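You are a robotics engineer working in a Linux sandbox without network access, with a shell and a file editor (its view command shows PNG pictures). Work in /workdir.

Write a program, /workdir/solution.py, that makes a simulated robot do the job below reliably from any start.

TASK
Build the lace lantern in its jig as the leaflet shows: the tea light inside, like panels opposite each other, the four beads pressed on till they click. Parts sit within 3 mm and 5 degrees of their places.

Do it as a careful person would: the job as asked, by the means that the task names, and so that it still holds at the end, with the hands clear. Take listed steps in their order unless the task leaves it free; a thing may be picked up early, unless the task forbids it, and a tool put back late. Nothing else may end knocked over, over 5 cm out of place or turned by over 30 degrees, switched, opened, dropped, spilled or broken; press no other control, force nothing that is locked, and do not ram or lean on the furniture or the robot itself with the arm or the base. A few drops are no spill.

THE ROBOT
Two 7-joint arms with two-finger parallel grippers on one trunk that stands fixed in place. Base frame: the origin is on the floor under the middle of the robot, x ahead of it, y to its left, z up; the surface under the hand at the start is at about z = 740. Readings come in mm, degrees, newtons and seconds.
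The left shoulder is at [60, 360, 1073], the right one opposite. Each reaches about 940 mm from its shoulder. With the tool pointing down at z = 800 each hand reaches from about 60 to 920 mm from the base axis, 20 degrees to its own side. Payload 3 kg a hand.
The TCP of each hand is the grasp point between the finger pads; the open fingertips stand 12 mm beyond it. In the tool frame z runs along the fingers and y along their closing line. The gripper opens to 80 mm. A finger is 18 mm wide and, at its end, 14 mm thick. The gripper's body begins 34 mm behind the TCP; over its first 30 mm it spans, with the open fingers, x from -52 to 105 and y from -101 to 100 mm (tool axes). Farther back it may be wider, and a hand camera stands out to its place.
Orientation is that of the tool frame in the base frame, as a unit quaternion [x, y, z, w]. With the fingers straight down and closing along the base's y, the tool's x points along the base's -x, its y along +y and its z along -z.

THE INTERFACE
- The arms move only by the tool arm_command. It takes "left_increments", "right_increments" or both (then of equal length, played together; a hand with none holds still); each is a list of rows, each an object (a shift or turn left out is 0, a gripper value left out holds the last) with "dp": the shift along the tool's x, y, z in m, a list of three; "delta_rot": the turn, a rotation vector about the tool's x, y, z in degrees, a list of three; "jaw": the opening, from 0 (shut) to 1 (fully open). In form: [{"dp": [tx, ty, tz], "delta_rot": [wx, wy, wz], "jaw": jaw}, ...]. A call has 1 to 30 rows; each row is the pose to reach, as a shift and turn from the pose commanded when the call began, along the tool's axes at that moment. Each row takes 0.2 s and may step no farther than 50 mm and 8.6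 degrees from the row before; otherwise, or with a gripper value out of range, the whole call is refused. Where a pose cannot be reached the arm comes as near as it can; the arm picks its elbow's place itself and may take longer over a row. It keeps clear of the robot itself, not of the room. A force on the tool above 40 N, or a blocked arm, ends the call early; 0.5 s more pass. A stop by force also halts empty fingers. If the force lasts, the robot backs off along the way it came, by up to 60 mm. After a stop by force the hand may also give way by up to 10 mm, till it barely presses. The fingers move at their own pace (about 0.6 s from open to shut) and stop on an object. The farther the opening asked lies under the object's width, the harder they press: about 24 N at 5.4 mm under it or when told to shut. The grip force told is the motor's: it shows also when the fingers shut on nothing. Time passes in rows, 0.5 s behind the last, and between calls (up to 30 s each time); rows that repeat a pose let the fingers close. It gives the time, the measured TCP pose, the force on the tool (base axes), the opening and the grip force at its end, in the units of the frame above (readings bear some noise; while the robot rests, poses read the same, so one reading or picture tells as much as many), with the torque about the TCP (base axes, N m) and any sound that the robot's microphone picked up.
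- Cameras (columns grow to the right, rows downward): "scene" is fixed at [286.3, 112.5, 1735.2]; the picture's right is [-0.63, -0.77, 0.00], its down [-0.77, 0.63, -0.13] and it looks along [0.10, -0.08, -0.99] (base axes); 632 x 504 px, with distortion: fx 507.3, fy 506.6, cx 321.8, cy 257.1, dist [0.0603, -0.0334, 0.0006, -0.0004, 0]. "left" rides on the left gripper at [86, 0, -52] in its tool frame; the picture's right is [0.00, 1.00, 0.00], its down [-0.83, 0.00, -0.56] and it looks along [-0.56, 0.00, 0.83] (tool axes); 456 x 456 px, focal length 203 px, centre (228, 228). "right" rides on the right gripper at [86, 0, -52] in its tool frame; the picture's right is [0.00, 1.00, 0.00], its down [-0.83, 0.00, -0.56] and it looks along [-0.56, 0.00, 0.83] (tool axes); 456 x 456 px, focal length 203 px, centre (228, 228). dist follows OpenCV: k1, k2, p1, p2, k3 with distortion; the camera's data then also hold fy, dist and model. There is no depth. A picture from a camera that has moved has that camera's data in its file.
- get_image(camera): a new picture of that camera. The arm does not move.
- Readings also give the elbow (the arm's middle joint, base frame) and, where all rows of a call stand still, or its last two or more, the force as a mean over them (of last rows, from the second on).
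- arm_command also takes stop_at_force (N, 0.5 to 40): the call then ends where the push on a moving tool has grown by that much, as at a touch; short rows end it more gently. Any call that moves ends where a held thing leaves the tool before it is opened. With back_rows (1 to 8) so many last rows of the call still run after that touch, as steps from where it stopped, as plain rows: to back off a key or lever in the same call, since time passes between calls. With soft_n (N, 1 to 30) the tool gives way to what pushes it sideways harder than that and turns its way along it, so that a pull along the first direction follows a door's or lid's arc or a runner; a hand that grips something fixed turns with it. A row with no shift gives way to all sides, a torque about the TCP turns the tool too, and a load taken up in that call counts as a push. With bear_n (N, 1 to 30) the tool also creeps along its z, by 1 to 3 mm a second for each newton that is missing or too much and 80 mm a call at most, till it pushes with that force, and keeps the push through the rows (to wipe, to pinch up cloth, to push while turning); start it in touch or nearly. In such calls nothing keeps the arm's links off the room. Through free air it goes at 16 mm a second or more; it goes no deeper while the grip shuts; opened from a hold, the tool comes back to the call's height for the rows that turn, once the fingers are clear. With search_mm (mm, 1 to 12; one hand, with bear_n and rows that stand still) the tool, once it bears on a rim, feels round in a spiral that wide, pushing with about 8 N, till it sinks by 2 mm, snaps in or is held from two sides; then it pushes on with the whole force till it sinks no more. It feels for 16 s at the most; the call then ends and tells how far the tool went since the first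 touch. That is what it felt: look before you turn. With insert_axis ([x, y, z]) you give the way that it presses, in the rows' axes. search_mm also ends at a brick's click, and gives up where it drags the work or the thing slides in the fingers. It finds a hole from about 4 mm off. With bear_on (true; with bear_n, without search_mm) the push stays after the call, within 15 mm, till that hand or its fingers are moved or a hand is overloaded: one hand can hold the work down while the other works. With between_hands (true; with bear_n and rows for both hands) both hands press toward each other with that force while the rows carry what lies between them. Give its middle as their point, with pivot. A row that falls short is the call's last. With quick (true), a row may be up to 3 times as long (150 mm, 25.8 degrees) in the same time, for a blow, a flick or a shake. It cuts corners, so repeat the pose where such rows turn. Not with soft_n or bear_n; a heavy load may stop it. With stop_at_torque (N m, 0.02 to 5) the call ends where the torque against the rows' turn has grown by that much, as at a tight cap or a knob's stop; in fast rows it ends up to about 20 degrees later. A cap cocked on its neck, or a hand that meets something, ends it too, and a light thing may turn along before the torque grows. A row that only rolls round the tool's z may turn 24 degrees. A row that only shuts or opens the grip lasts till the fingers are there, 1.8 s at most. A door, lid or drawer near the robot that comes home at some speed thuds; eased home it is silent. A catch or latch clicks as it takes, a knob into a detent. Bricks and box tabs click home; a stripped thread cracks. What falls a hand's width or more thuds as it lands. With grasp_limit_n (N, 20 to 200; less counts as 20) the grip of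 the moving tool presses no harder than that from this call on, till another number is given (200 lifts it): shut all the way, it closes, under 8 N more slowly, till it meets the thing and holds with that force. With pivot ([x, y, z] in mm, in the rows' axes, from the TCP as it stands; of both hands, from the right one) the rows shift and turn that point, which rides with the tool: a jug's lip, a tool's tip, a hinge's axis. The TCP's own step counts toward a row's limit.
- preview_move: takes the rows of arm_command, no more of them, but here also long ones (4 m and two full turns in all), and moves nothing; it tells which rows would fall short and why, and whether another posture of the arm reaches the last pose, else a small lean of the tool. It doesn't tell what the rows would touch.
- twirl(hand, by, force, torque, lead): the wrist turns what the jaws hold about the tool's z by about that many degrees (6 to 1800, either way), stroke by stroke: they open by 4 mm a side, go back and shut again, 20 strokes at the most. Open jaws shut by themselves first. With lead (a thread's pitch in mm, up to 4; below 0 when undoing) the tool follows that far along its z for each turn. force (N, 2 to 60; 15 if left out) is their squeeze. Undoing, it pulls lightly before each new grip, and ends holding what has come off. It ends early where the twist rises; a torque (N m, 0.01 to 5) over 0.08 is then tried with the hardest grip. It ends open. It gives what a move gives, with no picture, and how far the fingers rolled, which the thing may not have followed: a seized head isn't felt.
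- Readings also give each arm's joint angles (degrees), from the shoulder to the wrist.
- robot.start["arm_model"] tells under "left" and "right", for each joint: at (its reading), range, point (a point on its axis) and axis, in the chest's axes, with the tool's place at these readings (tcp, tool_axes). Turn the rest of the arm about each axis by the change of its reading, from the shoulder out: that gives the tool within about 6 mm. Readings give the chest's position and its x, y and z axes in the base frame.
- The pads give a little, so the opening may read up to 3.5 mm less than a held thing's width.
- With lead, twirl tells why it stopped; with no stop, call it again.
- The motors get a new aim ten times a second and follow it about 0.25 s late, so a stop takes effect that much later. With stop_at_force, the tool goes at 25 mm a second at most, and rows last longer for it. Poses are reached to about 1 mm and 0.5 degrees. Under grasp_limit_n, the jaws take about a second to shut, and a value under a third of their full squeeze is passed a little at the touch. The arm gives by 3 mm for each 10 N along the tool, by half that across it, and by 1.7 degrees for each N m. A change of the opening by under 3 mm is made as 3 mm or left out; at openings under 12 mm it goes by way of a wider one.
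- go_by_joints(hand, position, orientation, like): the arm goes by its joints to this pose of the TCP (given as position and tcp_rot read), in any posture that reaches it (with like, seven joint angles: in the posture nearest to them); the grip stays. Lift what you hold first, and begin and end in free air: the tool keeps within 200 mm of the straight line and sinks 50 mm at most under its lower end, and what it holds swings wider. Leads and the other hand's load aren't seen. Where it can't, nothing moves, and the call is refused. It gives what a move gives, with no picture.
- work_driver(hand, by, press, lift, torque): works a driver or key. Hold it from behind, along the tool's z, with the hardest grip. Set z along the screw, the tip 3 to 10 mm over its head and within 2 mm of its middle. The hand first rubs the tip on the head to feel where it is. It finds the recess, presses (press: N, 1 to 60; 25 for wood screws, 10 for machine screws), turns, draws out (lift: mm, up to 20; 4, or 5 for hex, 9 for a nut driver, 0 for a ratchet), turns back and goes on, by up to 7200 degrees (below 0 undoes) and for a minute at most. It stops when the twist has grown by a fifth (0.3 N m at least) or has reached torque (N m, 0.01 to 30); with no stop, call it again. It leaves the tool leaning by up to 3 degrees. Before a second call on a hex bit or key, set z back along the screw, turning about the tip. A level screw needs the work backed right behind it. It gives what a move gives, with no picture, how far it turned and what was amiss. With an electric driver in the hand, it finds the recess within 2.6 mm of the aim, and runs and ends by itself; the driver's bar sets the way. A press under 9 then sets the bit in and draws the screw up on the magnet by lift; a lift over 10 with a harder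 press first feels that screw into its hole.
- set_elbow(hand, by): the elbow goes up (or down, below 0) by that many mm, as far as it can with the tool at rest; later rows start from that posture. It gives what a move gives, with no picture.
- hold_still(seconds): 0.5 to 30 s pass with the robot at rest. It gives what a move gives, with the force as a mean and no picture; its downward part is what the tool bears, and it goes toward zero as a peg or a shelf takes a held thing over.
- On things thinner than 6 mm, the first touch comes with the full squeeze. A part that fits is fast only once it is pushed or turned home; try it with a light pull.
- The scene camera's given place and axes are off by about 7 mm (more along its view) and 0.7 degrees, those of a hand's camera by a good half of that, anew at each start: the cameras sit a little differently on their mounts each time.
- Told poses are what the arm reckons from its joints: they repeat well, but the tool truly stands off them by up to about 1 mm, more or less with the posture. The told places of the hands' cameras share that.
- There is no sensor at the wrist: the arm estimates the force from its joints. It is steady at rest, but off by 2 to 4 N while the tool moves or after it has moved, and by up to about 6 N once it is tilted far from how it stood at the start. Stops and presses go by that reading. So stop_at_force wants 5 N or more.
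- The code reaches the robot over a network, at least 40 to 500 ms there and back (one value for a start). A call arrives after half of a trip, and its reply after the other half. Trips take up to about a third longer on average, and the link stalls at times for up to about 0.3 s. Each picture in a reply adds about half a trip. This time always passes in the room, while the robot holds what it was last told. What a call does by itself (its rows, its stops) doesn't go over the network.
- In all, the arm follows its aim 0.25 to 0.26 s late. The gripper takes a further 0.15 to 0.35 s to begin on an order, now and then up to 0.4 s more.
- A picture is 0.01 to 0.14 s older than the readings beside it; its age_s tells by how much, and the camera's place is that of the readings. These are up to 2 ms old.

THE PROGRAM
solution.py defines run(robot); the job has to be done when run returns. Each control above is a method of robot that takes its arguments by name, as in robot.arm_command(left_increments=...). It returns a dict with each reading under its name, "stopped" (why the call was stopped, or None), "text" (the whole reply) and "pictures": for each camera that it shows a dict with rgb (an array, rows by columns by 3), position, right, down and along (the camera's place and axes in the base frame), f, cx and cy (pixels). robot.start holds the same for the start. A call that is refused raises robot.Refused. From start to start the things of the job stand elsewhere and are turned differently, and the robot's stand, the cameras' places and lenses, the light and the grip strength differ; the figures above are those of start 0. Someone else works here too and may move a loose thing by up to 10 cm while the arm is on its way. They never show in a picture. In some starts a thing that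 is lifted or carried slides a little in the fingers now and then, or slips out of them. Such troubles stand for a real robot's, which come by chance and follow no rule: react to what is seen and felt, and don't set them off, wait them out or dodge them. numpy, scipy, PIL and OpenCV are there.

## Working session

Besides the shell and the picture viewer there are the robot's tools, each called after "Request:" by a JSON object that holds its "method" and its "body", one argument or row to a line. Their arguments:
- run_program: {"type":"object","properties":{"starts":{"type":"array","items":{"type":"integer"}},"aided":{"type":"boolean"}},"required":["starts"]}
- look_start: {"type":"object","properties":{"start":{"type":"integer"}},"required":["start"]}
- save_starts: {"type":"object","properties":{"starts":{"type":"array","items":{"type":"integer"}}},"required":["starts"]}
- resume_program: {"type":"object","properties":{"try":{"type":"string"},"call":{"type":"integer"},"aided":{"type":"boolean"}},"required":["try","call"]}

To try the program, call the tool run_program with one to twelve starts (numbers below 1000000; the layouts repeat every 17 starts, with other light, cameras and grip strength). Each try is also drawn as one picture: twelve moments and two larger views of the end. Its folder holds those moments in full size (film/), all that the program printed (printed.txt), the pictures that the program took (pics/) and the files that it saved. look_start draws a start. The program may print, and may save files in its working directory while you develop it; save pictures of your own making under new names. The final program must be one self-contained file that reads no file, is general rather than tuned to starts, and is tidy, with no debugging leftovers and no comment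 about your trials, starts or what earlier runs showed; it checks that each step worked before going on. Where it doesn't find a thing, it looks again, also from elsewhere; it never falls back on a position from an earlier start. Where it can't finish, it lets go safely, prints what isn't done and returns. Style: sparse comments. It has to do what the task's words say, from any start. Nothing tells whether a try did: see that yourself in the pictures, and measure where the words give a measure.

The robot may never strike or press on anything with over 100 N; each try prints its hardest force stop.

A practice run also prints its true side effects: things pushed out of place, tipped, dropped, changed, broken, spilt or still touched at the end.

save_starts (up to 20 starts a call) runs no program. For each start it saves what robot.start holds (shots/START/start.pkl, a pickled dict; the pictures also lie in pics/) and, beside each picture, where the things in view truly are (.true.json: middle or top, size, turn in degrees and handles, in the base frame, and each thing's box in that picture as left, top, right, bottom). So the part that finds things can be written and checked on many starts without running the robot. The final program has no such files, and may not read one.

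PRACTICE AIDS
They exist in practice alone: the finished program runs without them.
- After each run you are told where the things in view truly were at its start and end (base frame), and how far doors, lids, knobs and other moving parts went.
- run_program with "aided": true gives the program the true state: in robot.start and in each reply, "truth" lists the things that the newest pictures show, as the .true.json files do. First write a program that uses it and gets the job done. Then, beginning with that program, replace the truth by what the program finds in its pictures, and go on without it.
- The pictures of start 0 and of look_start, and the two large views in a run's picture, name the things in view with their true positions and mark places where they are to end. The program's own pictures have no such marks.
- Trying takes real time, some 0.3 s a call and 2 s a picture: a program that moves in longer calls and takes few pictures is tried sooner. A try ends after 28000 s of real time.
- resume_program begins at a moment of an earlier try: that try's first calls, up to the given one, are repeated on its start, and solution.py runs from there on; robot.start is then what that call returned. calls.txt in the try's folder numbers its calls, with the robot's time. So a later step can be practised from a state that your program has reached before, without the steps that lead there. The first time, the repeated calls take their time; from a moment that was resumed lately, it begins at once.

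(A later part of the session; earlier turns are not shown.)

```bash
        s.dir=glob.glob(f'/workdir/runs/{run}')[0]; d=pickle.load(open(s.dir+'/log.pkl','rb')); s.kept,s.calls=d['kept'],d['calls']
    def pic(s,number,cam):
        p=dict(s.calls[number-1][2]['pictures'][cam]); p['rgb']=cv2.imread(f'{s.dir}/pics/{number:03d}_{cam}.png')[...,::-1]; p['number']=number; return p
    def scene(s,k):
        e=s.kept[k] if isinstance(k,(int,np.integer)) else k
        job=S.Job.__new__(S.Job); job.readings={}
        for c in s.calls[:e['call']]:
            if c[0]!='get_image' and c[0]!='preview_move': job.readings.update(c[2])
        job.arms=[S.Arm(None,job.readings,n,a['side']) for n,a in e['arms'].items()]
        for a in job.arms: a.__dict__.update(e['arms'][a.name])
        arms={a.name:a for a in job.arms}; views=[]
        for v in e['views']:
            w=S.View(s.pic(v['number'],v['arm']),arms[v['arm']],[(arms[n],h) for n,h in v['hands']]); w.own_error=v['own_error']; views.append(w)
        job.parts=[S.Part(*p) for p in e['parts']]; job.base=job.parts[0]; job.fixtures=list(e['fixtures']); job.floor=list(e['floor'])
        return e,job,views,(job.parts[e['part']] if e['part'] is not None else None)
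    def at(s,call): return min(range(len(s.kept)),key=lambda k:abs(s.kept[k]['call']-call))
    def show(s,calls,out='/workdir/v/a.png',scale=2.5,crop=450,cols=4,gain=1.3):
        ims=[]
        for c in calls:
            e,job,views,part=s.scene(s.at(c))
            for v in views:
                items=[(S.SHAPES[e['name']],e['pose'])]
                ims.append(draw(v,items,scale,crop,job.things(part),gain,f"{e['call']} {e['tag']} {v.arm.name}"))
        montage(ims,out,cols)
E
python3 build.py; cat > t4.py <<'E'
from dev import *
for n in map(int,sys.argv[1:]):
    B,arms,V,parts=setup(n); views=[v for v in V[:14] if v.tag!='cal 240 0 -25']; t=time.time()
    class R: start={}
    job=S.Job(R); job.fixtures.append(S.find_leaflet(views)); m=S.find_mat(views); print(n,'mat',S.placed(m,[[-1,-1,1],[1,1,1]]).ravel())
    for kind in S.KINDS.values():
        while len(job.loose(kind.name))<kind.count and job.spot(kind,kind.rests,views,S.WORK_AREA): pass
    job.note_holders(); out=[]
    for p in job.parts[1:]:
        sc,p.pose=job.follow(p,views,2)
        e=min([S.misfit(p.shape,p.pose,Q)[1:] for k,Q in parts if k==p.name]); out.append(f'{p.name[:4]} {sc:.2f}/{e[0]:.1f}/{e[1]:.0f}')
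    print('  ',len(out),*out,round(time.time()-t),sep=' | ')
    arms={h:A(h) for h in arms}; L=load(f'011_start{n}'); V=[oldview(l,arms) for l in L[:2]]; t=time.time()
    sc,T=S.search(S.BASE,[np.eye(4)],V,NONE,(-250,250,-250,250)); print('   base',round(sc,2),S.untwist(T)[[0,1,5]]+[550-B[0],-B[1],0],round(time.time()-t))
E
export OMP_NUM_THREADS=1 OPENBLAS_NUM_THREADS=1; python3 t4.py 1 2 3 7 8 9 > o1.txt 2>&1 & python3 t4.py 4 5 6 10 11 12 > o2.txt 2>&1; wait; cat o1.txt o2.txt
```

```text
1117 lines
1 mat [-191. -350.  -18.  110.  350.  -18.]
   | 15 | post 0.51/0.1/0 | post 0.50/0.3/1 | post 0.49/0.3/0 | post 0.48/0.4/2 | pink 0.65/0.1/0 | pink 0.65/0.3/0 | teal 0.59/0.3/0 | teal 0.58/0.2/0 | roof 0.51/0.5/1 | fram 0.78/0.3/0 | tea  0.65/0.3/0 | bead 0.78/0.2/0 | bead 0.46/0.3/0 | bead 0.26/1.1/0 | bead 0.20/309.2/0 | 42
   base 0.51 [ 1.4  -2.09  0.  ] 1
2 mat [-191. -350.  -18.  110.  347.  -18.]
   | 15 | post 0.52/0.5/0 | post 0.50/0.4/0 | post 0.47/0.8/3 | post 0.44/0.8/2 | pink 0.52/0.4/0 | pink 0.53/0.5/0 | teal 0.61/0.4/0 | teal 0.62/0.7/1 | roof 0.57/1.0/1 | fram 0.76/0.6/0 | tea  0.64/0.4/0 | bead 0.78/0.3/0 | bead 0.69/0.2/0 | bead 0.63/0.3/0 | bead 0.50/0.4/0 | 40
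   base 0.61 [-4.21 -1.04 -0.03] 1
3 mat [-191. -350.  -18.  110.  350.  -18.]
   | 15 | post 0.49/0.3/0 | post 0.49/0.2/0 | post 0.47/0.4/2 | post 0.46/0.8/3 | pink 0.52/0.2/0 | pink 0.63/0.4/0 | teal 0.62/0.4/0 | teal 0.62/0.3/0 | roof 0.54/0.6/0 | fram 0.78/0.4/0 | tea  0.66/0.5/0 | bead 0.76/0.2/0 | bead 0.72/0.6/0 | bead 0.44/0.5/0 | bead 0.30/0.8/0 | 43
   base 0.67 [-2.91 -3.18  0.19] 1
7 mat [-191. -350.  -18.  110.  347.  -18.]
   | 15 | post 0.52/0.4/1 | post 0.49/0.4/0 | post 0.49/0.6/1 | post 0.47/0.6/3 | pink 0.51/0.2/0 | pink 0.52/0.3/0 | teal 0.63/0.6/1 | teal 0.62/0.4/0 | roof 0.55/0.6/0 | fram 0.77/0.5/1 | tea  0.64/0.6/0 | bead 0.72/0.3/0 | bead 0.65/0.5/0 | bead 0.45/0.7/0 | bead 0.20/317.6/0 | 37
   base 0.43 [ 2.62  7.47 -0.39] 1
8 mat [-188. -347.  -18.  110.  347.  -18.]
   | 15 | post 0.51/0.4/0 | post 0.46/0.7/0 | post 0.44/1.0/3 | post 0.41/0.7/2 | pink 0.53/0.6/1 | pink 0.59/0.5/0 | teal 0.53/0.5/0 | teal 0.54/0.3/0 | roof 0.53/0.8/0 | fram 0.73/0.8/0 | tea  0.64/0.7/0 | bead 0.76/0.4/0 | bead 0.73/0.6/0 | bead 0.66/0.9/0 | bead 0.61/0.6/0 | 37
   base 0.49 [ 3.26 -5.95 90.31] 1
9 mat [-188. -347.  -18.  110.  347.  -18.]
   | 15 | post 0.51/0.4/0 | post 0.46/0.3/0 | post 0.45/0.9/4 | post 0.42/0.6/2 | pink 0.53/0.2/0 | pink 0.52/0.2/0 | teal 0.58/0.7/1 | teal 0.56/0.3/0 | roof 0.47/8.3/1 | fram 0.71/0.6/0 | tea  0.68/0.5/0 | bead 0.64/0.5/0 | bead 0.63/0.4/0 | bead 0.54/0.9/0 | bead 0.38/0.1/0 | 43
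   base 0.61 [ 1.26  1.2  89.65] 1
4 mat [-191. -350.  -18.  110.  347.  -18.]
   | 15 | post 0.53/0.3/0 | post 0.50/0.3/0 | post 0.49/0.4/1 | post 0.47/0.7/3 | pink 0.62/0.3/0 | pink 0.62/0.3/0 | teal 0.59/0.4/0 | teal 0.58/0.2/0 | roof 0.49/0.7/1 | fram 0.74/0.3/0 | tea  0.64/0.5/0 | bead 0.78/0.2/0 | bead 0.77/0.2/0 | bead 0.71/0.3/0 | bead 0.65/0.2/0 | 45
   base 0.7 [-3.77  0.1   0.18] 1
5 mat [-191. -347.  -18.  110.  347.  -18.]
   | 15 | post 0.50/0.3/0 | post 0.48/0.5/0 | post 0.44/0.9/4 | post 0.44/0.5/2 | pink 0.48/0.3/0 | pink 0.49/0.3/0 | teal 0.57/0.5/1 | teal 0.56/0.4/0 | roof 0.54/0.4/1 | fram 0.75/0.4/0 | tea  0.67/0.6/0 | bead 0.77/0.3/0 | bead 0.72/0.6/0 | bead 0.70/0.4/0 | bead 0.39/0.3/0 | 41
   base 0.48 [-1.2  10.48  0.26] 0
6 mat [-191. -350.  -18.  110.  350.  -18.]
   | 15 | post 0.51/0.2/0 | post 0.51/0.1/0 | post 0.53/0.2/1 | post 0.48/0.2/1 | pink 0.66/0.3/0 | pink 0.66/0.3/0 | teal 0.62/0.4/0 | teal 0.62/0.6/0 | roof 0.55/0.6/1 | fram 0.77/0.2/0 | tea  0.62/0.4/0 | bead 0.77/0.2/0 | bead 0.67/0.3/0 | bead 0.33/3.9/0 | bead 0.29/0.5/0 | 42
   base 0.56 [ 4.05 -0.26  0.16] 1
10 mat [-191. -347.  -18.  110.  350.  -18.]
   | 15 | post 0.50/0.2/0 | post 0.48/0.6/0 | post 0.45/0.6/2 | post 0.43/0.3/1 | pink 0.46/0.4/0 | pink 0.60/0.8/0 | teal 0.57/0.6/1 | teal 0.56/0.4/0 | roof 0.57/0.7/1 | fram 0.76/0.4/0 | tea  0.63/0.4/0 | bead 0.70/0.9/0 | bead 0.50/0.8/0 | bead 0.35/0.8/0 | bead 0.29/4.2/0 | 37
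   base 0.67 [ 3.28 -0.05  0.03] 0
11 mat [-191. -347.  -18.  110.  347.  -18.]
   | 15 | post 0.50/0.5/0 | post 0.49/0.8/0 | post 0.48/0.9/3 | post 0.45/0.8/2 | pink 0.48/0.5/0 | pink 0.64/0.6/1 | teal 0.61/0.6/1 | teal 0.61/0.3/0 | roof 0.53/0.5/0 | fram 0.77/0.7/0 | tea  0.66/0.5/0 | bead 0.74/0.5/0 | bead 0.72/0.3/0 | bead 0.41/0.6/0 | bead 0.31/0.9/0 | 36
   base 0.58 [-0.08 -1.67 90.62] 1
12 mat [-188. -347.  -18.  110.  347.  -18.]
   | 15 | post 0.51/0.5/1 | post 0.46/0.8/0 | post 0.43/1.5/4 | post 0.39/0.7/1 | pink 0.47/0.4/0 | pink 0.57/1.0/1 | teal 0.56/0.9/1 | teal 0.56/0.7/1 | roof 0.53/0.6/1 | fram 0.73/0.8/0 | tea  0.65/0.8/0 | bead 0.76/0.5/0 | bead 0.74/0.8/0 | bead 0.65/0.7/0 | bead 0.23/0.3/0 | 46
   base 0.56 [-1.92  1.61  0.41] 1
```

```bash
cd /workdir && ls && wc -l src/*.py && cat build.py shim.py
```

```text
build.py
built.py
cal0.py
cal11.pkl
dev.py
lib0.py
mont.py
o1.txt
o2.txt
old_collect.py
pics
runs
shim.py
shots
solution.py
src
start0
t1.py
t2.py
t3.py
t4.py
t5.py
t6.py
t_cal.py
t_col.py
t_shape.py
v
vl.py
  223 src/a_geo.py
  226 src/b_see.py
   74 src/c_find.py
  113 src/d_arm.py
  445 src/e_job.py
 1081 total
import sys, glob
src=''.join(open(f).read() for f in sorted(glob.glob('/workdir/src/*.py')))
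if 'final' in sys.argv: src=''.join(l for l in src.splitlines(True) if not l.rstrip().endswith('#dbg'))
else: src+=open('/workdir/shim.py').read()+''.join(open(f).read() for f in sys.argv[1:])
compile(src,'solution.py','exec'); open('/workdir/solution.py','w').write(src); print(src.count('\n'),'lines')


import pickle as _pickle, traceback as _tb, time as _time
np.set_printoptions(precision=2, suppress=True, linewidth=250)
_KEPT, _CALLS, _F = [], [], []
def _fmt(a):
    if isinstance(a, (float, np.floating)): return '%.2f' % a
    if isinstance(a, (list, tuple)): return '[' + ', '.join(map(_fmt, a)) + ']'
    return ' '.join(str(a).split())
def log(*a):
    if not _F: _F.append(open('out.txt', 'w'))
    print(len(_CALLS), *map(_fmt, a), file=_F[0]); _F[0].flush()
def keep(tag, job, views, part=None, **data):
    _KEPT.append(dict(tag=tag, call=len(_CALLS), arms={a.name: dict(kit=a.kit, mount=a.mount, birch=a.birch, side=a.side) for a in job.arms},
                      views=[dict(number=v.number, arm=v.arm.name, hands=[(a.name, h) for a, h in v.hands], own_error=v.own_error) for v in views],
                      parts=[(p.name, p.pose.copy(), p.seat) for p in job.parts], part=job.parts.index(part) if part in job.parts else None,
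                      name=part and part.name, fixtures=list(job.fixtures), floor=list(job.floor), **data))
class _Rec:
    def __init__(s, robot): s.r, s.start, s.Refused = robot, robot.start, robot.Refused
    def __getattr__(s, name):
        def call(**kw):
            out = getattr(s.r, name)(**kw)
            _CALLS.append((name, {k: v for k, v in kw.items() if 'increments' not in k}, dict(out, pictures={c: {k: v for k, v in p.items() if k != 'rgb'} for c, p in out['pictures'].items()})))
            for p in out['pictures'].values(): p['number'] = len(_CALLS)
            if 'heard' in out['text']: log('HEARD', [l for l in out['text'].split('\n') if l.startswith('heard')])
            return out
        return call
_run = run
def run(robot):
    try:
        _run(_Rec(robot))
    except Exception:
        log(_tb.format_exc()); print(_tb.format_exc()[-600:])
    finally:
        log('cpu', _time.process_time())
        _pickle.dump(dict(kept=_KEPT, calls=_CALLS), open('log.pkl', 'wb'))
```

```bash
cd /workdir && cat src/a_geo.py src/b_see.py
```

```text
"""Builds the lace lantern in its jig, in the order of the leaflet.

The hand cameras are calibrated on the lantern's base. Every part is found by matching a model of its
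edges to the pictures, is measured again in the fingers, and is checked in its place.
Lengths are in mm and angles in degrees. Poses are 4x4 matrices in the kit frame, whose origin is the
middle of the base's top face.
"""
import itertools

import cv2
import numpy as np
from numpy.linalg import inv, norm
from scipy.spatial.transform import Rotation

SURFACE_HEIGHT = 740.0
MAT_Z, TABLE_Z = -18.0, -26.0
SOCKET, POST_TOP, PIN_TOP, FRAME_TOP = 42.0, 98.0, 115.0, 106.0
UP = np.array([0.0, 0.0, 1.0])
NOTHING = np.zeros((0, 4, 4))


# Geometry

def twist(vector):
    """Poses from rows of a shift and a rotation vector."""
    vector = np.array(vector, float)
    flat = vector.reshape(-1, 6)
    poses = np.tile(np.eye(4), (len(flat), 1, 1))
    poses[:, :3, :3] = Rotation.from_rotvec(flat[:, 3:], degrees=True).as_matrix()
    poses[:, :3, 3] = flat[:, :3]
    return poses.reshape(vector.shape[:-1] + (4, 4))


def untwist(pose):
    return np.r_[pose[:3, 3], Rotation.from_matrix(pose[:3, :3]).as_rotvec(degrees=True)]


def at(x=0.0, y=0.0, z=0.0, yaw=0.0, pitch=0.0, roll=0.0):
    pose = np.eye(4)
    pose[:3, :3] = Rotation.from_euler('ZYX', [yaw, pitch, roll], degrees=True).as_matrix()
    pose[:3, 3] = x, y, z
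    return pose


def tool_pose(position, yaw=0.0, lean=0.0):
    """Fingers down; at yaw 0 the camera is on the robot's side, and a lean swings the fingers away from it."""
    return at(*position, yaw, 180.0 - lean)


def tool_yaw(pose):
    return np.degrees(np.arctan2(-pose[..., 0, 1], pose[..., 1, 1]))


def placed(pose, points):
    shift = pose[:3, 3] if pose.ndim == 2 else pose[:, None, :3, 3]
    return np.asarray(points, float) @ np.swapaxes(pose[..., :3, :3], -1, -2) + shift


def unit(vectors):
    return vectors / np.maximum(norm(vectors, axis=-1, keepdims=True), 1e-9)


def grid(*axes):
    return np.stack(np.meshgrid(*axes, indexing='ij'), -1).reshape(-1, len(axes)).astype(float)


def box(x0, x1, y0, y1, z0, z1):
    """A box as the affine map of the cube from -1 to 1."""
    return at((x0 + x1) / 2, (y0 + y1) / 2, (z0 + z1) / 2) @ np.diag([(x1 - x0) / 2, (y1 - y0) / 2, (z1 - z0) / 2, 1])


def column(half, z0, z1):
    return box(-half, half, -half, half, z0, z1)


def grown(boxes, margin):
    boxes = np.array(boxes)
    boxes[..., :3, :3] *= 1 + margin / norm(boxes[..., :3, :3], axis=-2, keepdims=True)
    return boxes


def clearance(bodies, obstacles, limit=20.0):
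    """For each body, a set of boxes, the least gap to the obstacles; below 0 where they overlap."""
    result = np.full(len(bodies), limit)
    spread = np.abs(bodies[..., :3, :3]).sum(-1)[:, :, None] + np.abs(obstacles[:, :3, :3]).sum(-1)
    apart = np.abs(bodies[:, :, None, :3, 3] - obstacles[:, :3, 3]) - spread
    body, piece, other = np.nonzero(apart.max(-1) < limit)
    a, b = bodies[body, piece, :3], obstacles[other, :3]
    arms = np.concatenate([a[..., :3], b[..., :3]], -1)
    own = unit(arms.transpose(0, 2, 1))
    axes = unit(np.concatenate([own, np.cross(own[:, :3, None], own[:, None, 3:]).reshape(-1, 9, 3)], 1))
    gaps = np.abs(axes @ (a[..., 3:] - b[..., 3:]))[..., 0] - np.abs(axes @ arms).sum(-1)
    np.minimum.at(result, body, np.where(norm(axes, axis=-1) > 0.5, gaps, -np.inf).max(1, initial=-np.inf))
    return result


def first_hit(eye, rays, boxes):
    """How many ray lengths from the eye each ray enters a box."""
    nearest = np.full(len(rays), np.inf)
    for back in inv(boxes):
        start, way = placed(back, eye)[:, None], back[:3, :3] @ rays.T + 1e-12
        low, high = (-1 - start) / way, (1 - start) / way
        enter, leave = np.minimum(low, high).max(0), np.maximum(low, high).min(0)
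        nearest = np.where((enter > 0) & (enter < np.minimum(leave, nearest)), enter, nearest)
    return nearest


# Models of the parts

def rectangle(half_x, half_y=None, x=0.0, y=0.0):
    return np.array([[1, -1], [1, 1], [-1, 1], [-1, -1]]) * [half_x, half_y or half_x] + [x, y]


def circle(radius=1.0, sides=20, x=0.0, y=0.0):
    angles = np.arange(sides) * 2 * np.pi / sides
    return radius / np.cos(0.8 * np.pi / sides) * np.c_[np.cos(angles), np.sin(angles)] + [x, y]


def loft(outline, *rings, spacing=6.0):
    """Samples of the outer edges of an outline scaled at each (height, scale); a clockwise one is a hole.

    A sample holds its point, its stretch of the edge and the normals of the two faces.
    """
    corners = np.array([np.c_[outline * scale, np.full(len(outline), z)] for z, scale in rings])
    onward = np.roll(corners, -1, 1)
    walls = unit(np.cross(onward[:-1] - corners[:-1], corners[1:] - corners[:-1]))
    caps = np.broadcast_to(UP, walls[:1].shape)
    faces = np.concatenate([-caps, walls, caps])
    edges = np.concatenate([np.stack([corners, onward, faces[1:], faces[:-1]], 2),
                            np.stack([corners[:-1], corners[1:], np.roll(walls, 1, 1), walls], 2)])
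    samples = []
    for start, end, left, right in edges.reshape(-1, 4, 3):
        if np.cross(left, right) @ (end - start) > 1e-6:
            count = int(np.ceil(norm(end - start) / spacing))
            step = (end - start) / count
            samples += [[start + (k + 0.5) * step, step, left, right] for k in range(count)]
    return samples


def prism(outline, z0, z1, spacing=6.0):
    return loft(outline, (z0, 1), (z1, 1), spacing=spacing)


CORNERS = SOCKET * np.array([[1, -1], [-1, -1], [1, 1], [-1, 1]])


class Shape:
    """Edges and colour for the cameras, boxes for the planner, and the part's turns about its own axis."""

    def __init__(self, colour, edges, boxes, core, turns, step, solid=None):
        self.colour, self.boxes, self.core, self.step = colour, np.array(boxes), np.array(core, float), step
        self.solid = grown(boxes if solid is None else solid, -0.3)
        self.points, self.stretch, self.left, self.right = np.array(edges, np.float32).transpose(1, 0, 2)
        self.sharp = (self.left * self.right).sum(1) < 0.75
        self.middle = (self.points.min(0) + self.points.max(0)) / 2
        self.turns = np.array([at(yaw=360 * k / turns) for k in range(turns)])
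        self.round = turns > 4


def base_shape():
    sockets = [edge for x, y in CORNERS for edge in prism(rectangle(5.3, 5.3, x, y)[::-1], -3, 0, 4)]
    edges = prism(rectangle(60), -3, 0) + sockets + prism(circle(20)[::-1], -3, 0)
    edges = [edge for edge in edges if edge[0][2] == 0 and np.abs(edge[0][:2]).min() < 55]
    return Shape('pale', edges, [column(60, MAT_Z, 0)], grid([-30, 0, 30], [-30, 0, 30], [0]), 4, 10)


def post_shape():
    side = np.array([[8, -8], [8, -1.7], [4, -1.7], [4, 1.7], [8, 1.7]])
    grooved = np.vstack([side @ at(yaw=90 * k)[:2, :2].T for k in range(4)])
    edges = prism(rectangle(5), -12, -1) + prism(grooved, 0, POST_TOP, 8)
    edges = [edge for edge in edges if edge[0][2] != -1]
    edges += loft(circle(3, 12), (POST_TOP + 2, 1), (PIN_TOP - 1.5, 1), (PIN_TOP, 0.6), spacing=4)
    boxes = [column(5, -12, 0), column(8, 0, POST_TOP), column(3, POST_TOP, PIN_TOP)]
    return Shape('brown', edges, boxes, grid([0], [0], [49, 5, 27, 71, 93]), 4, 4, boxes[:2])


def panel_shape(colour):
    return Shape(colour, prism(rectangle(37.4, 0.95), 0, 95.7), [box(-37.5, 37.5, -0.9, 0.9, 0, 96)],
                 grid([-31, 31], [0], [50, 25, 72]), 2, 4)


def frame_shape():
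    edges = [edge for edge in prism(rectangle(54), 0, 8, 8) if np.abs(edge[0][:2]).min() < 50]
    edges += prism(rectangle(27)[::-1], 0, 8, 8)
    edges += [edge for x, y in CORNERS for edge in prism(circle(3.7, 8, x, y)[::-1], 0, 8)]
    return Shape('pale', edges, [at(yaw=90 * k) @ box(27, 54, -54, 54, 0, 8) for k in range(4)],
                 [placed(at(yaw=90 * k), [40, y, 8]) for k in range(4) for y in (-20, 20)], 4, 8)


def light_shape():
    edges = prism(circle(19, 24), 0, 18.3) + loft(circle(1, 8), (25, 4.7), (38, 1))
    boxes = [at(yaw=45 * k) @ box(-18, 18, -7.5, 7.5, 0, 18) for k in range(4)] + [column(4.5, 18, 38)]
    return Shape('pale', edges, boxes, grid([-10, 10], [-10, 10], [12]), 24, 5, grown(boxes, -1))


def bead_shape():
    dome = [(12.2 + 7.4 * np.sin(a), 8 * np.cos(a)) for a in np.radians([0, 27, 54, 80])]
    return Shape('pale', loft(circle(1, 14), (0, 8), *dome), [column(8, 0, 19)], [[0, 0, 10]], 24, 3,
                 [column(5, 0, 15)])


def roof_shape():
    edges = loft(rectangle(1), (0, 26), (6, 26), (6, 31), (8, 31), (28, 12))
    edges += loft(circle(1, 12), (34, 8), (44.7, 8), (46.2, 6.5))
    boxes = [column(26, 0, 6), column(31, 6, 15), column(24, 15, 22), column(17, 22, 28), column(8, 28, 46)]
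    return Shape('pink', edges, boxes, grid([-15, 15], [-15, 15], [14]), 4, 6,
                 [column(26, 0, 6), column(31, 6, 8), column(21, 8, 18), column(12, 18, 28), column(5, 28, 46)])


BASE = base_shape()
SHAPES = {'base': BASE, 'tea light': light_shape(), 'post': post_shape(), 'pink panel': panel_shape('pink'),
          'teal panel': panel_shape('teal'), 'frame': frame_shape(), 'bead': bead_shape(), 'roof': roof_shape()}


def hand_boxes(opening, tip=12.0):
    """The gripper, its camera and the wrist in the tool frame."""
    half = opening / 2
    fingers = [at(yaw=turn) @ piece for piece in (box(-9, 9, half, half + 14, -6, tip),
                                                   box(-10, 10, half + 3, half + 20, -18, -6),
                                                   box(-11, 11, half + 9, half + 28, -34, -18)) for turn in (0, 180)]
    return np.array(fingers + [box(-31, 31, -101, 101, -105, -34), box(-53, -30, -24, 24, -80, -41),
                               box(68, 112, -24, 24, -84, -42), box(30, 90, -15, 15, -110, -70),
                               column(50, -170, -105), column(80, -290, -170)])


# Pictures

# Per colour: mean and spread of log(red / green) and log(blue / green), against the base's birch.
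COLOURS = {'pale': ((0.01, -0.03), (0.07, 0.1)), 'brown': ((0.38, -0.46), (0.14, 0.2)),
           'pink': ((0.45, 0.19), (0.17, 0.12)), 'teal': ((-0.42, -0.04), (0.16, 0.09)),
           'blue': ((-0.16, 0.14), (0.08, 0.08))}
BLUR_LEVELS = np.array([0.8, 1.6, 3.2, 6.4])


def sample(image, pixels, how=cv2.INTER_LINEAR):
    flat = np.asarray(pixels, np.float32).reshape(-1, 2)
    rows = np.zeros((len(flat) // 1000 + 1, 1000, 2), np.float32)
    rows.reshape(-1, 2)[:len(flat)] = flat
    values = cv2.remap(image, rows, None, how, borderMode=cv2.BORDER_REPLICATE)
    return values.reshape(-1, *image.shape[2:])[:len(flat)].reshape(pixels.shape[:-1] + image.shape[2:])


class View:
    """A hand camera's picture, with the camera's pose in the kit frame."""

    def __init__(self, picture, arm, hands):
        self.arm, self.hands = arm, hands
        self.number = picture.get('number')  #dbg
        self.rgb = picture['rgb'].astype(np.float32)
        self.logs = np.log(self.rgb + 8)
        self.size = np.float32(self.rgb.shape[1::-1])
        self.focal, self.centre = picture['f'], np.float32([picture['cx'], picture['cy']]) - 0.5
        self.told = at(*picture['position'])
        self.told[:3, :3] = Rotation.from_matrix(np.c_[picture['right'], picture['down'], picture['along']]).as_matrix()
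        self.own_error = np.eye(4)
        self.maps, self.depth = {}, None

    @property
    def pose(self):
        return inv(self.arm.kit) @ self.told @ self.arm.mount @ self.own_error

    def pixels(self, local):
        return self.centre + local[..., :2] * (self.focal / np.maximum(local[..., 2:], 1.0))

    def shows(self, local, pixels):
        within = np.abs(pixels - self.size / 2) < self.size / 2 - 5
        return (local[..., 2] > 20) & within[..., 0] & within[..., 1]

    def occluders(self, boxes):
        return np.concatenate([boxes] + [inv(arm.kit) @ hand for arm, hand in self.hands])

    def block(self, boxes):
        """Notes how far the camera sees past these boxes and the hands."""
        pose = self.pose
        rows, columns = (np.arange(1, length, 3) for length in self.rgb.shape[:2])
        pixels = grid(rows, columns)[:, ::-1]
        rays = np.c_[(pixels - self.centre) / self.focal, np.ones(len(pixels))] @ pose[:3, :3].T
        depth = first_hit(pose[:3, 3], rays, grown(self.occluders(boxes), 1.0))
        self.depth = np.minimum(depth, 1e4).astype(np.float32).reshape(len(rows), -1)

    def sees(self, local, pixels):
        return self.shows(local, pixels) & (local[..., 2] < sample(self.depth, (pixels - 1) / 3, cv2.INTER_NEAREST) + 4)

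    def chroma(self):
        logs = cv2.GaussianBlur(self.logs, (0, 0), 0.8)
        return logs[..., [0, 2]] - logs[..., 1:2]

    def likeness(self, colour, level=0):
        if (colour, level) not in self.maps:
            mean, spread = COLOURS[colour]
            match = np.exp(-0.5 * (((self.chroma() - self.arm.birch - mean) / spread) ** 2).sum(-1) ** 2 / 4)
            self.maps[colour, level] = cv2.GaussianBlur(match.astype(np.float32), (0, 0), BLUR_LEVELS[level] - 0.3)
        return self.maps[colour, level]

    def edginess(self, level):
        """The direction of edges as cosine and sine of the doubled angle, fading where there is none."""
        if level not in self.maps:
            blur = BLUR_LEVELS[level]
            logs = cv2.GaussianBlur(self.logs, (0, 0), blur)
            dx, dy = (cv2.Sobel(logs, cv2.CV_32F, k, 1 - k, ksize=1) for k in (1, 0))
            xx, yy, xy = (dx * dx).sum(-1), (dy * dy).sum(-1), (dx * dy).sum(-1)
            self.maps[level] = (np.dstack([xx - yy, 2 * xy]) / (xx + yy + (0.06 / blur) ** 2)[..., None]).astype(np.float32)
        return self.maps[level]


def colour_score(colour, points, views):
    """How well each set of points has a colour."""
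    total, seen = np.zeros((2, len(points)))
    for view in views:
        local = placed(inv(view.pose), points)
        pixels = view.pixels(local)
        visible = view.sees(local, pixels)
        total += (visible * sample(view.likeness(colour, 1), pixels)).mean(1)
        seen += visible.mean(1)
    return total / (seen + 0.3)


def outline_score(shape, poses, views, blur, share=1.0):
    """How well the outline of the shape at each pose lies on edges that enclose its colour."""
    if not 0 < len(poses) <= 4000:
        return np.concatenate([[]] + [outline_score(shape, poses[k:k + 4000], views, blur, share)
                                      for k in range(0, len(poses), 4000)])
    some = np.random.default_rng(0).random(len(shape.points)) < share
    points, stretch = shape.points[some], shape.stretch[some]
    total, seen, whole = np.zeros((3, len(poses)))
    for view in views:
        to_camera = (inv(view.pose) @ poses).astype(np.float32)
        eyes = -np.einsum('nji,nj->ni', to_camera[:, :3, :3], to_camera[:, :3, 3])
        left, right = (eyes @ normals[some].T > (normals[some] * points).sum(1) for normals in (shape.left, shape.right))
        which, edge = np.nonzero(left != right)
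        local = (to_camera[:, :3, :3] @ points.T + to_camera[:, :3, 3:])[which, :, edge]
        (x, y, z), (dx, dy, dz) = local.T, (to_camera[:, :3, :3] @ stretch.T)[which, :, edge].T
        across = np.stack([dy * z - dz * y, dz * x - dx * z])
        weight = np.hypot(*across) + 1e-6
        nx, ny = across / np.where(left[which, edge], -weight, weight)
        distance = np.median(norm(eyes - shape.middle, axis=1))
        level = int(np.argmin(np.abs(np.log(BLUR_LEVELS * distance / (blur * view.focal)))))
        pixels, outward = view.pixels(local), np.c_[nx, ny] * (0.7 + BLUR_LEVELS[level])
        field, likeness = sample(view.edginess(level), pixels), view.likeness(shape.colour, level)
        agree = field[:, 0] * (nx * nx - ny * ny) + field[:, 1] * 2 * nx * ny
        inside, outside = sample(likeness, pixels - outward), sample(likeness, pixels + outward)
        value = 0.8 * agree * (0.3 + 0.7 * inside) + 0.2 * (inside - outside)
        weight /= np.sqrt(x * x + y * y + z * z)
        visible = weight * view.sees(local, pixels)
        for tally, amount in ((total, visible * value), (seen, visible), (whole, weight)):
            tally += np.bincount(which, amount, len(poses))
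    return total / (seen + 0.15 * whole / len(views) ** 0.5 + 1e-9)


def edge_matches(view, shape, pose, boxes, reach):
    """Visible edge points, how their pixels move across the edge, how far off the picture's edge is, and a weight."""
    camera = view.pose
    to_camera = inv(camera) @ pose
    eye = inv(to_camera)[:3, 3]
    rays = shape.points - eye
    left, right = ((rays * normals).sum(1) < 0 for normals in (shape.left, shape.right))
    local = placed(to_camera, shape.points)
    pixels = view.pixels(local)
    keep = np.flatnonzero(((left != right) | (left & right & shape.sharp)) & view.shows(local, pixels))
    blockers = np.concatenate([shape.solid, inv(pose) @ grown(view.occluders(boxes), 0.5)])
    keep = keep[first_hit(eye, rays[keep], blockers) > 1 - 1 / norm(rays[keep], axis=1)]
    local, pixels = local[keep], pixels[keep]
    across = np.cross(shape.stretch[keep] @ to_camera[:3, :3].T, local)
    normal = unit(across[:, :2])
    steps = np.arange(-reach - 1, reach + 1.01, 0.5)
    line = pixels[:, None] + steps[:, None] * normal[:, None]
    profile = sum(sample(view.rgb, line + k * normal[:, None, ::-1] * [1, -1], cv2.INTER_CUBIC) for k in (-0.8, 0, 0.8)) / 3
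    slope = norm(profile[:, 2:] - profile[:, :-2], axis=-1)
    before, here, after = slope[:, :-2], slope[:, 1:-1], slope[:, 2:]
    peaks = np.where((here >= before) & (here >= after), here, 0)
    best = np.arange(len(keep)), np.argmax(np.sqrt(peaks) * np.exp(-(steps[2:-2] / reach) ** 2), 1)
    offset = steps[2:-2][best[1]] + 0.25 * (before - after)[best] / np.minimum((before - 2 * here + after)[best], -1e-6)
    contrast = peaks[best] / (0.1 * profile.mean((1, 2)) + 4)
    length = view.focal * norm(across, axis=1) / (local ** 2).sum(1)
    weight = contrast ** 2 / (contrast ** 2 + 1) * np.minimum(length / 4, 1.5)
    gradient = np.c_[normal, -(normal * local[:, :2]).sum(1) / local[:, 2]] * view.focal / local[:, 2:]
    return placed(camera, local), gradient @ camera[:3, :3].T, offset, weight


def jacobian(frame, points, gradient):
    """How the offsets change as the points shift along and turn about the axes of a frame."""
    gradient = gradient @ frame[:3, :3]
    return np.c_[gradient, np.radians(np.cross(placed(inv(frame), points), gradient))]


def robust_step(slopes, offset, weight, sofar, spread, reach):
    step, prior = np.zeros(len(spread)), 1 / np.square(spread)
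    for scale in (2, 1, 0.5, 0.25, 0.25):
        weighted = 3 * slopes.T * weight / (1 + ((offset - slopes @ step) / (scale * reach)) ** 2)
        step = np.linalg.solve(weighted @ slopes + np.diag(prior), weighted @ offset - prior * sofar)
    return step


def fit(shape, pose, views, boxes, spread, about=None, reaches=(2.5, 2, 1.5)):
    """Moves a pose onto the pictures' edges; spread is how far it may be off, in the frame `about`."""
    about = at(*placed(pose, shape.middle)) if about is None else about
    change = np.zeros(6)
    for reach in reaches:
        frame = about @ twist(change)
        matches = [edge_matches(view, shape, frame @ inv(about) @ pose, boxes, reach) for view in views]
        points, gradient, offset, weight = map(np.concatenate, zip(*matches))
        change += robust_step(jacobian(frame, points, gradient), offset, weight, change, spread, reach)
    return about @ twist(change) @ inv(about) @ pose


def anchor(view, boxes):
    """Takes out what is left of a picture's pose error, by the base in it."""
    change = np.zeros(6)
    for reach in (2, 1.5):
        points, gradient, offset, weight = edge_matches(view, BASE, np.eye(4), boxes, reach)
        change += robust_step(-jacobian(view.pose, points, gradient), offset, weight, change, [0.5] * 3 + [0.02] * 3, reach)
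        view.own_error = twist(change)


def calibrate(arm, views):
    """Fits the base's pose, as this arm reckons it, together with the seat of the arm's camera."""
    for view in views:
        view.block(NOTHING)
    seen_at = [climb(BASE, np.eye(4), [view], [5, 5, 3, 0, 0, 1], (8, 8, 5, 3, 2)) for view in views]
    kit, change = arm.kit, np.r_[np.zeros(6), untwist(arm.mount)]
    for reach in (4, 3, 2, 1.5, 1.5):
        rows = []
        for view, pose in zip(views, seen_at):
            points, gradient, offset, weight = edge_matches(view, BASE, pose, NOTHING, reach)
            offset += ((points - placed(inv(pose), points)) * gradient).sum(1)
            slopes = np.c_[jacobian(np.eye(4), points, gradient), -jacobian(view.pose, points, gradient)]
            rows.append((slopes, offset, weight))
        spread = [20, 20, 20, 0.02, 0.02, 5] + [5] * 3 + [0.6] * 3
        change += robust_step(*map(np.concatenate, zip(*rows)), change, spread, reach)
        arm.kit, arm.mount = kit @ twist(change[:6]), twist(change[6:])
        seen_at = [np.eye(4)] * len(views)
    arm.birch = np.median([sample(view.chroma(), view.pixels(placed(inv(view.pose), BASE.core))) for view in views], (0, 1))
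    for view in views:
        view.maps.clear()
        anchor(view, NOTHING)


def climb(shape, pose, views, spread, blurs, about=None):
    """Random search round a pose for the best outline, on ever finer blurs."""
    random, spread = np.random.default_rng(0), np.array(spread, float)
    for blur in blurs:
        frame = at(*placed(pose, shape.middle)) if about is None else about
        draws = random.normal(size=(60, 6)) * (spread > 0)
        draws = np.r_[draws, -draws]
        changes = draws * spread * blur / blurs[0]
        scores = outline_score(shape, frame @ twist(changes) @ inv(frame) @ pose, views, blur)
        best = np.argsort(scores - 0.002 * (draws ** 2).sum(1))[-6:]
        pose = frame @ twist(changes[best].mean(0)) @ inv(frame) @ pose
    return pose
```

```bash
cd /workdir && cat src/c_find.py src/d_arm.py
```

```text
# Finding things

def refine(shape, pose, views, boxes, shift):
    """The best pose, with its score, within some mm of the given one on the same support."""
    reach = norm((placed(pose, shape.points) - placed(pose, shape.middle))[:, :2], axis=1).max()
    yaw = 0 if shape.round and pose[2, 2] > 0.99 else np.degrees(shift / reach)
    pose = climb(shape, pose, views, [shift, shift, 0, 0, 0, yaw], np.geomspace(max(shift, 1.5), 1.0, 5))
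    pose = fit(shape, pose, views, boxes, [1, 1, 0.2, 0.5, 0.5, 0.01 + yaw / 3])
    return outline_score(shape, pose[None], views, 1.2)[0], pose


def search(shape, rests, views, boxes, area):
    """The best pose, with its score, of a shape that rests in one of the given ways within an area."""
    for view in views:
        view.block(boxes)
    spots = grid(np.arange(*area[:2], shape.step), np.arange(*area[2:], shape.step), [0])
    poses = []
    for rest in rests:
        pivot = placed(rest, shape.core[0])
        points = spots + pivot * UP
        points = points[colour_score(shape.colour, points[:, None], views) > 0.45]
        period = 360 / len(shape.turns) if rest[2, 2] > 0.99 else 360
        reach = norm((placed(rest, shape.points) - pivot)[:, :2], axis=1).max()
        turned = np.array([at(yaw=yaw) @ at(*-pivot) @ rest
                           for yaw in np.arange(0, period, np.degrees(1.5 * shape.step / reach))])
        poses.append((twist(np.c_[points, 0 * points])[:, None] @ turned).reshape(-1, 4, 4))
    poses = np.concatenate(poses)
    colour = colour_score(shape.colour, placed(poses, shape.core), views)
    poses = poses[colour > max(0.45, colour.max(initial=0) - 0.35)]
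    if len(poses) > 2000:
        poses = poses[np.argsort(outline_score(shape, poses, views, 0.6 * shape.step, 0.25))[-2000:]]
    poses = poses[clearance(poses[:, None] @ shape.solid, boxes, 0.0) > -shape.step]
    scores = outline_score(shape, poses, views, 0.6 * shape.step)
    middles = placed(poses, shape.middle[None])[:, 0]
    found = [(0.0, None)]
    while len(found) < 5 and scores.max(initial=0) > max(0.08, 0.7 * found[0][0]):
        best = np.argmax(scores)
        scores[norm(middles - middles[best], axis=1) < 2 * shape.step] = 0
        score, pose = refine(shape, poses[best], views, boxes, 0.7 * shape.step)
        if clearance((pose @ shape.solid)[None], boxes)[0] > -3:
            found = sorted(found + [(score, pose)], key=lambda entry: -entry[0])
    return found[0]


def find_mat(views):
    """The mat under the kit, as a box."""
    xs, ys = np.arange(-300.0, 250, 3), np.arange(-480.0, 480, 3)
    blue = colour_score('blue', grid(xs, ys, [MAT_Z])[:, None], views).reshape(len(xs), -1) > 0.4
    xs, ys = xs[blue.sum(1) > 60], ys[blue.sum(0) > 40]
    return box(xs.min() - 2, xs.max() + 2, ys.min() - 2, ys.max() + 2, TABLE_Z, MAT_Z)


def find_leaflet(views):
    """The leaning sheet behind the kit, as the plane on which the pictures agree best."""
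    sheet = grid([0], np.linspace(-150, 150, 45), np.linspace(20, 160, 20))
    best = np.array([180.0, 0.0, 31.0])
    for view in views:
        view.block(NOTHING)
    for blur, steps in ((3.0, grid(range(-60, 61, 6), range(-15, 16, 3), [-4, 0, 4])),
                        (1.5, grid(*[range(-3, 4)] * 3) * [2, 1, 1.5]), (1.0, grid(*[range(-2, 3)] * 3) * [1, 0.5, 0.7])):
        options = best + steps
        points = placed(np.array([at(x, 0, TABLE_Z, yaw, lean) for x, yaw, lean in options]), sheet)
        total, squares = 0, 0
        for view in views:
            grey = view.logs.mean(-1)
            detail = np.tanh(10 * (cv2.GaussianBlur(grey, (0, 0), blur) - cv2.GaussianBlur(grey, (0, 0), 4 * blur)))
            local = placed(inv(view.pose), points)
            pixels = view.pixels(local)
            values = sample(detail, pixels) * view.sees(local, pixels)
            total, squares = total + values, squares + values ** 2
        best = options[np.argmax((total ** 2).sum(1) / (squares.sum(1) + 1))]
    return at(best[0], 0, TABLE_Z, best[1], best[2]) @ box(0, 60, -330, 330, -40, 305)


# The arms

class Setback(Exception):
    """A step did not work; the job looks again and makes another attempt."""


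class Slipped(Setback):
    """The held part left the fingers."""


class Arm:
    def __init__(self, robot, readings, name, side):
        self.robot, self.readings, self.name, self.side = robot, readings, name, side
        self.kit = at(550, 0, SURFACE_HEIGHT - TABLE_Z)
        self.mount, self.birch = np.eye(4), np.array([0.03, -0.09])
        self.holds = False

    @property
    def told(self):
        pose = at(*self.readings[self.name + '_position'])
        pose[:3, :3] = Rotation.from_quat(self.readings[self.name + '_tcp_rot']).as_matrix()
        return pose

    @property
    def pose(self):
        return inv(self.kit) @ self.told

    @property
    def opening(self):
        return self.readings[self.name + '_gripper_width']

    def yaw(self, pose):
        """The tool's yaw, counted within the wrist's range."""
        return (tool_yaw(pose) + 70 * self.side + 180) % 360 - 180 - 70 * self.side

    def can_face(self, pose):
        return np.abs(self.yaw(pose) + 70 * self.side) < 143

    def line(self, start, end, step=45.0, turn=5.8):
        """Poses that ease from start to end, turning the way that the wrist can."""
        yaws = self.yaw(start), self.yaw(end)
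        first, last = (at(yaw=-yaw)[:3, :3] @ pose[:3, :3] for yaw, pose in zip(yaws, (start, end)))
        tilt = Rotation.from_matrix(last @ first.T).as_rotvec()
        shift = end[:3, 3] - start[:3, 3]
        count = int(np.ceil(1.25 * max(norm(shift) / step, np.hypot(yaws[1] - yaws[0], np.degrees(norm(tilt))) / turn, 0.1)))
        poses = []
        for share in np.arange(1, count + 1) / count:
            share -= 0.04 * np.sin(2 * np.pi * share)
            pose = at(*(start[:3, 3] + share * shift), yaws[0] + share * (yaws[1] - yaws[0]))
            pose[:3, :3] = pose[:3, :3] @ Rotation.from_rotvec(share * tilt).as_matrix() @ first
            poses.append(pose)
        return poses + [end]

    def path(self, *stops, **pace):
        stops = (self.pose,) + stops
        return [pose for start, end in zip(stops, stops[1:]) for pose in self.line(start, end, **pace)]

    def rows(self, poses, origin, jaw=None):
        changes = [untwist(inv(origin) @ pose) for pose in poses]
        grip = {} if jaw is None else {'jaw': float(np.clip(jaw / 80, 0, 1))}
        return {self.name + '_increments': [dict(dp=list(c[:3] / 1000), delta_rot=list(c[3:]), **grip) for c in changes]}

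    def play(self, poses, jaw=None, **options):
        """Runs through the poses; tells whether something stopped the tool."""
        origin = self.pose
        for k in range(0, len(poses), 30):
            self.readings.update(self.robot.arm_command(**self.rows(poses[k:k + 30], origin, jaw), **options))
            stopped = self.readings['stopped']
            if stopped: log('stopped', self.name, stopped[:110], untwist(self.pose)[:3])  #dbg
            if self.holds and (self.opening < 0.5 or 'left the tool' in (stopped or '')):
                self.holds = False
                raise Slipped('it slipped out of the fingers')
            if stopped:
                return True
            origin = poses[k:k + 30][-1]
        return False

    def go(self, *stops, jaw=None, **pace):
        """A move through free air."""
        for _ in range(2):
            if self.play(self.path(*stops, **pace), jaw):
                raise Setback('the arm was stopped on its way')
            error = untwist(inv(stops[-1]) @ self.pose)
            if norm(error[:3]) < 3 and norm(error[3:]) < 2:
                return
            stops = stops[-1:]
        raise Setback('the arm fell short')

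    def reaches(self, *stops):
        poses = self.path(*stops, step=400, turn=45)[:30]
        return 'fall short' not in self.robot.preview_move(**self.rows(poses, self.pose))['text']

    def shifts(self, *offsets, **options):
        """Runs through these offsets from where the tool stands, without turning it."""
        return self.play([at(*offset) @ self.pose for offset in offsets], **options)

    def lower(self, depth, force, step=1.5):
        return self.shifts(*np.linspace(0, -depth, int(depth / step) + 2)[1:, None] * UP, stop_at_force=force)

    def settle(self, tip, target, tolerance):
        """Brings a point that rides with the tool over its target, arriving from above."""
        for _ in range(7):
            error = target - placed(self.pose, tip)
            if norm(error[:2]) < tolerance and abs(error[2]) < 0.7:
                break
            self.shifts(*[0.8 * error + lift * UP for lift in (2, 2, 1, 0)])
        log('settle', _, error)  #dbg

    def set_jaw(self, opening):
        self.holds = False
        self.play([self.pose], opening)
```

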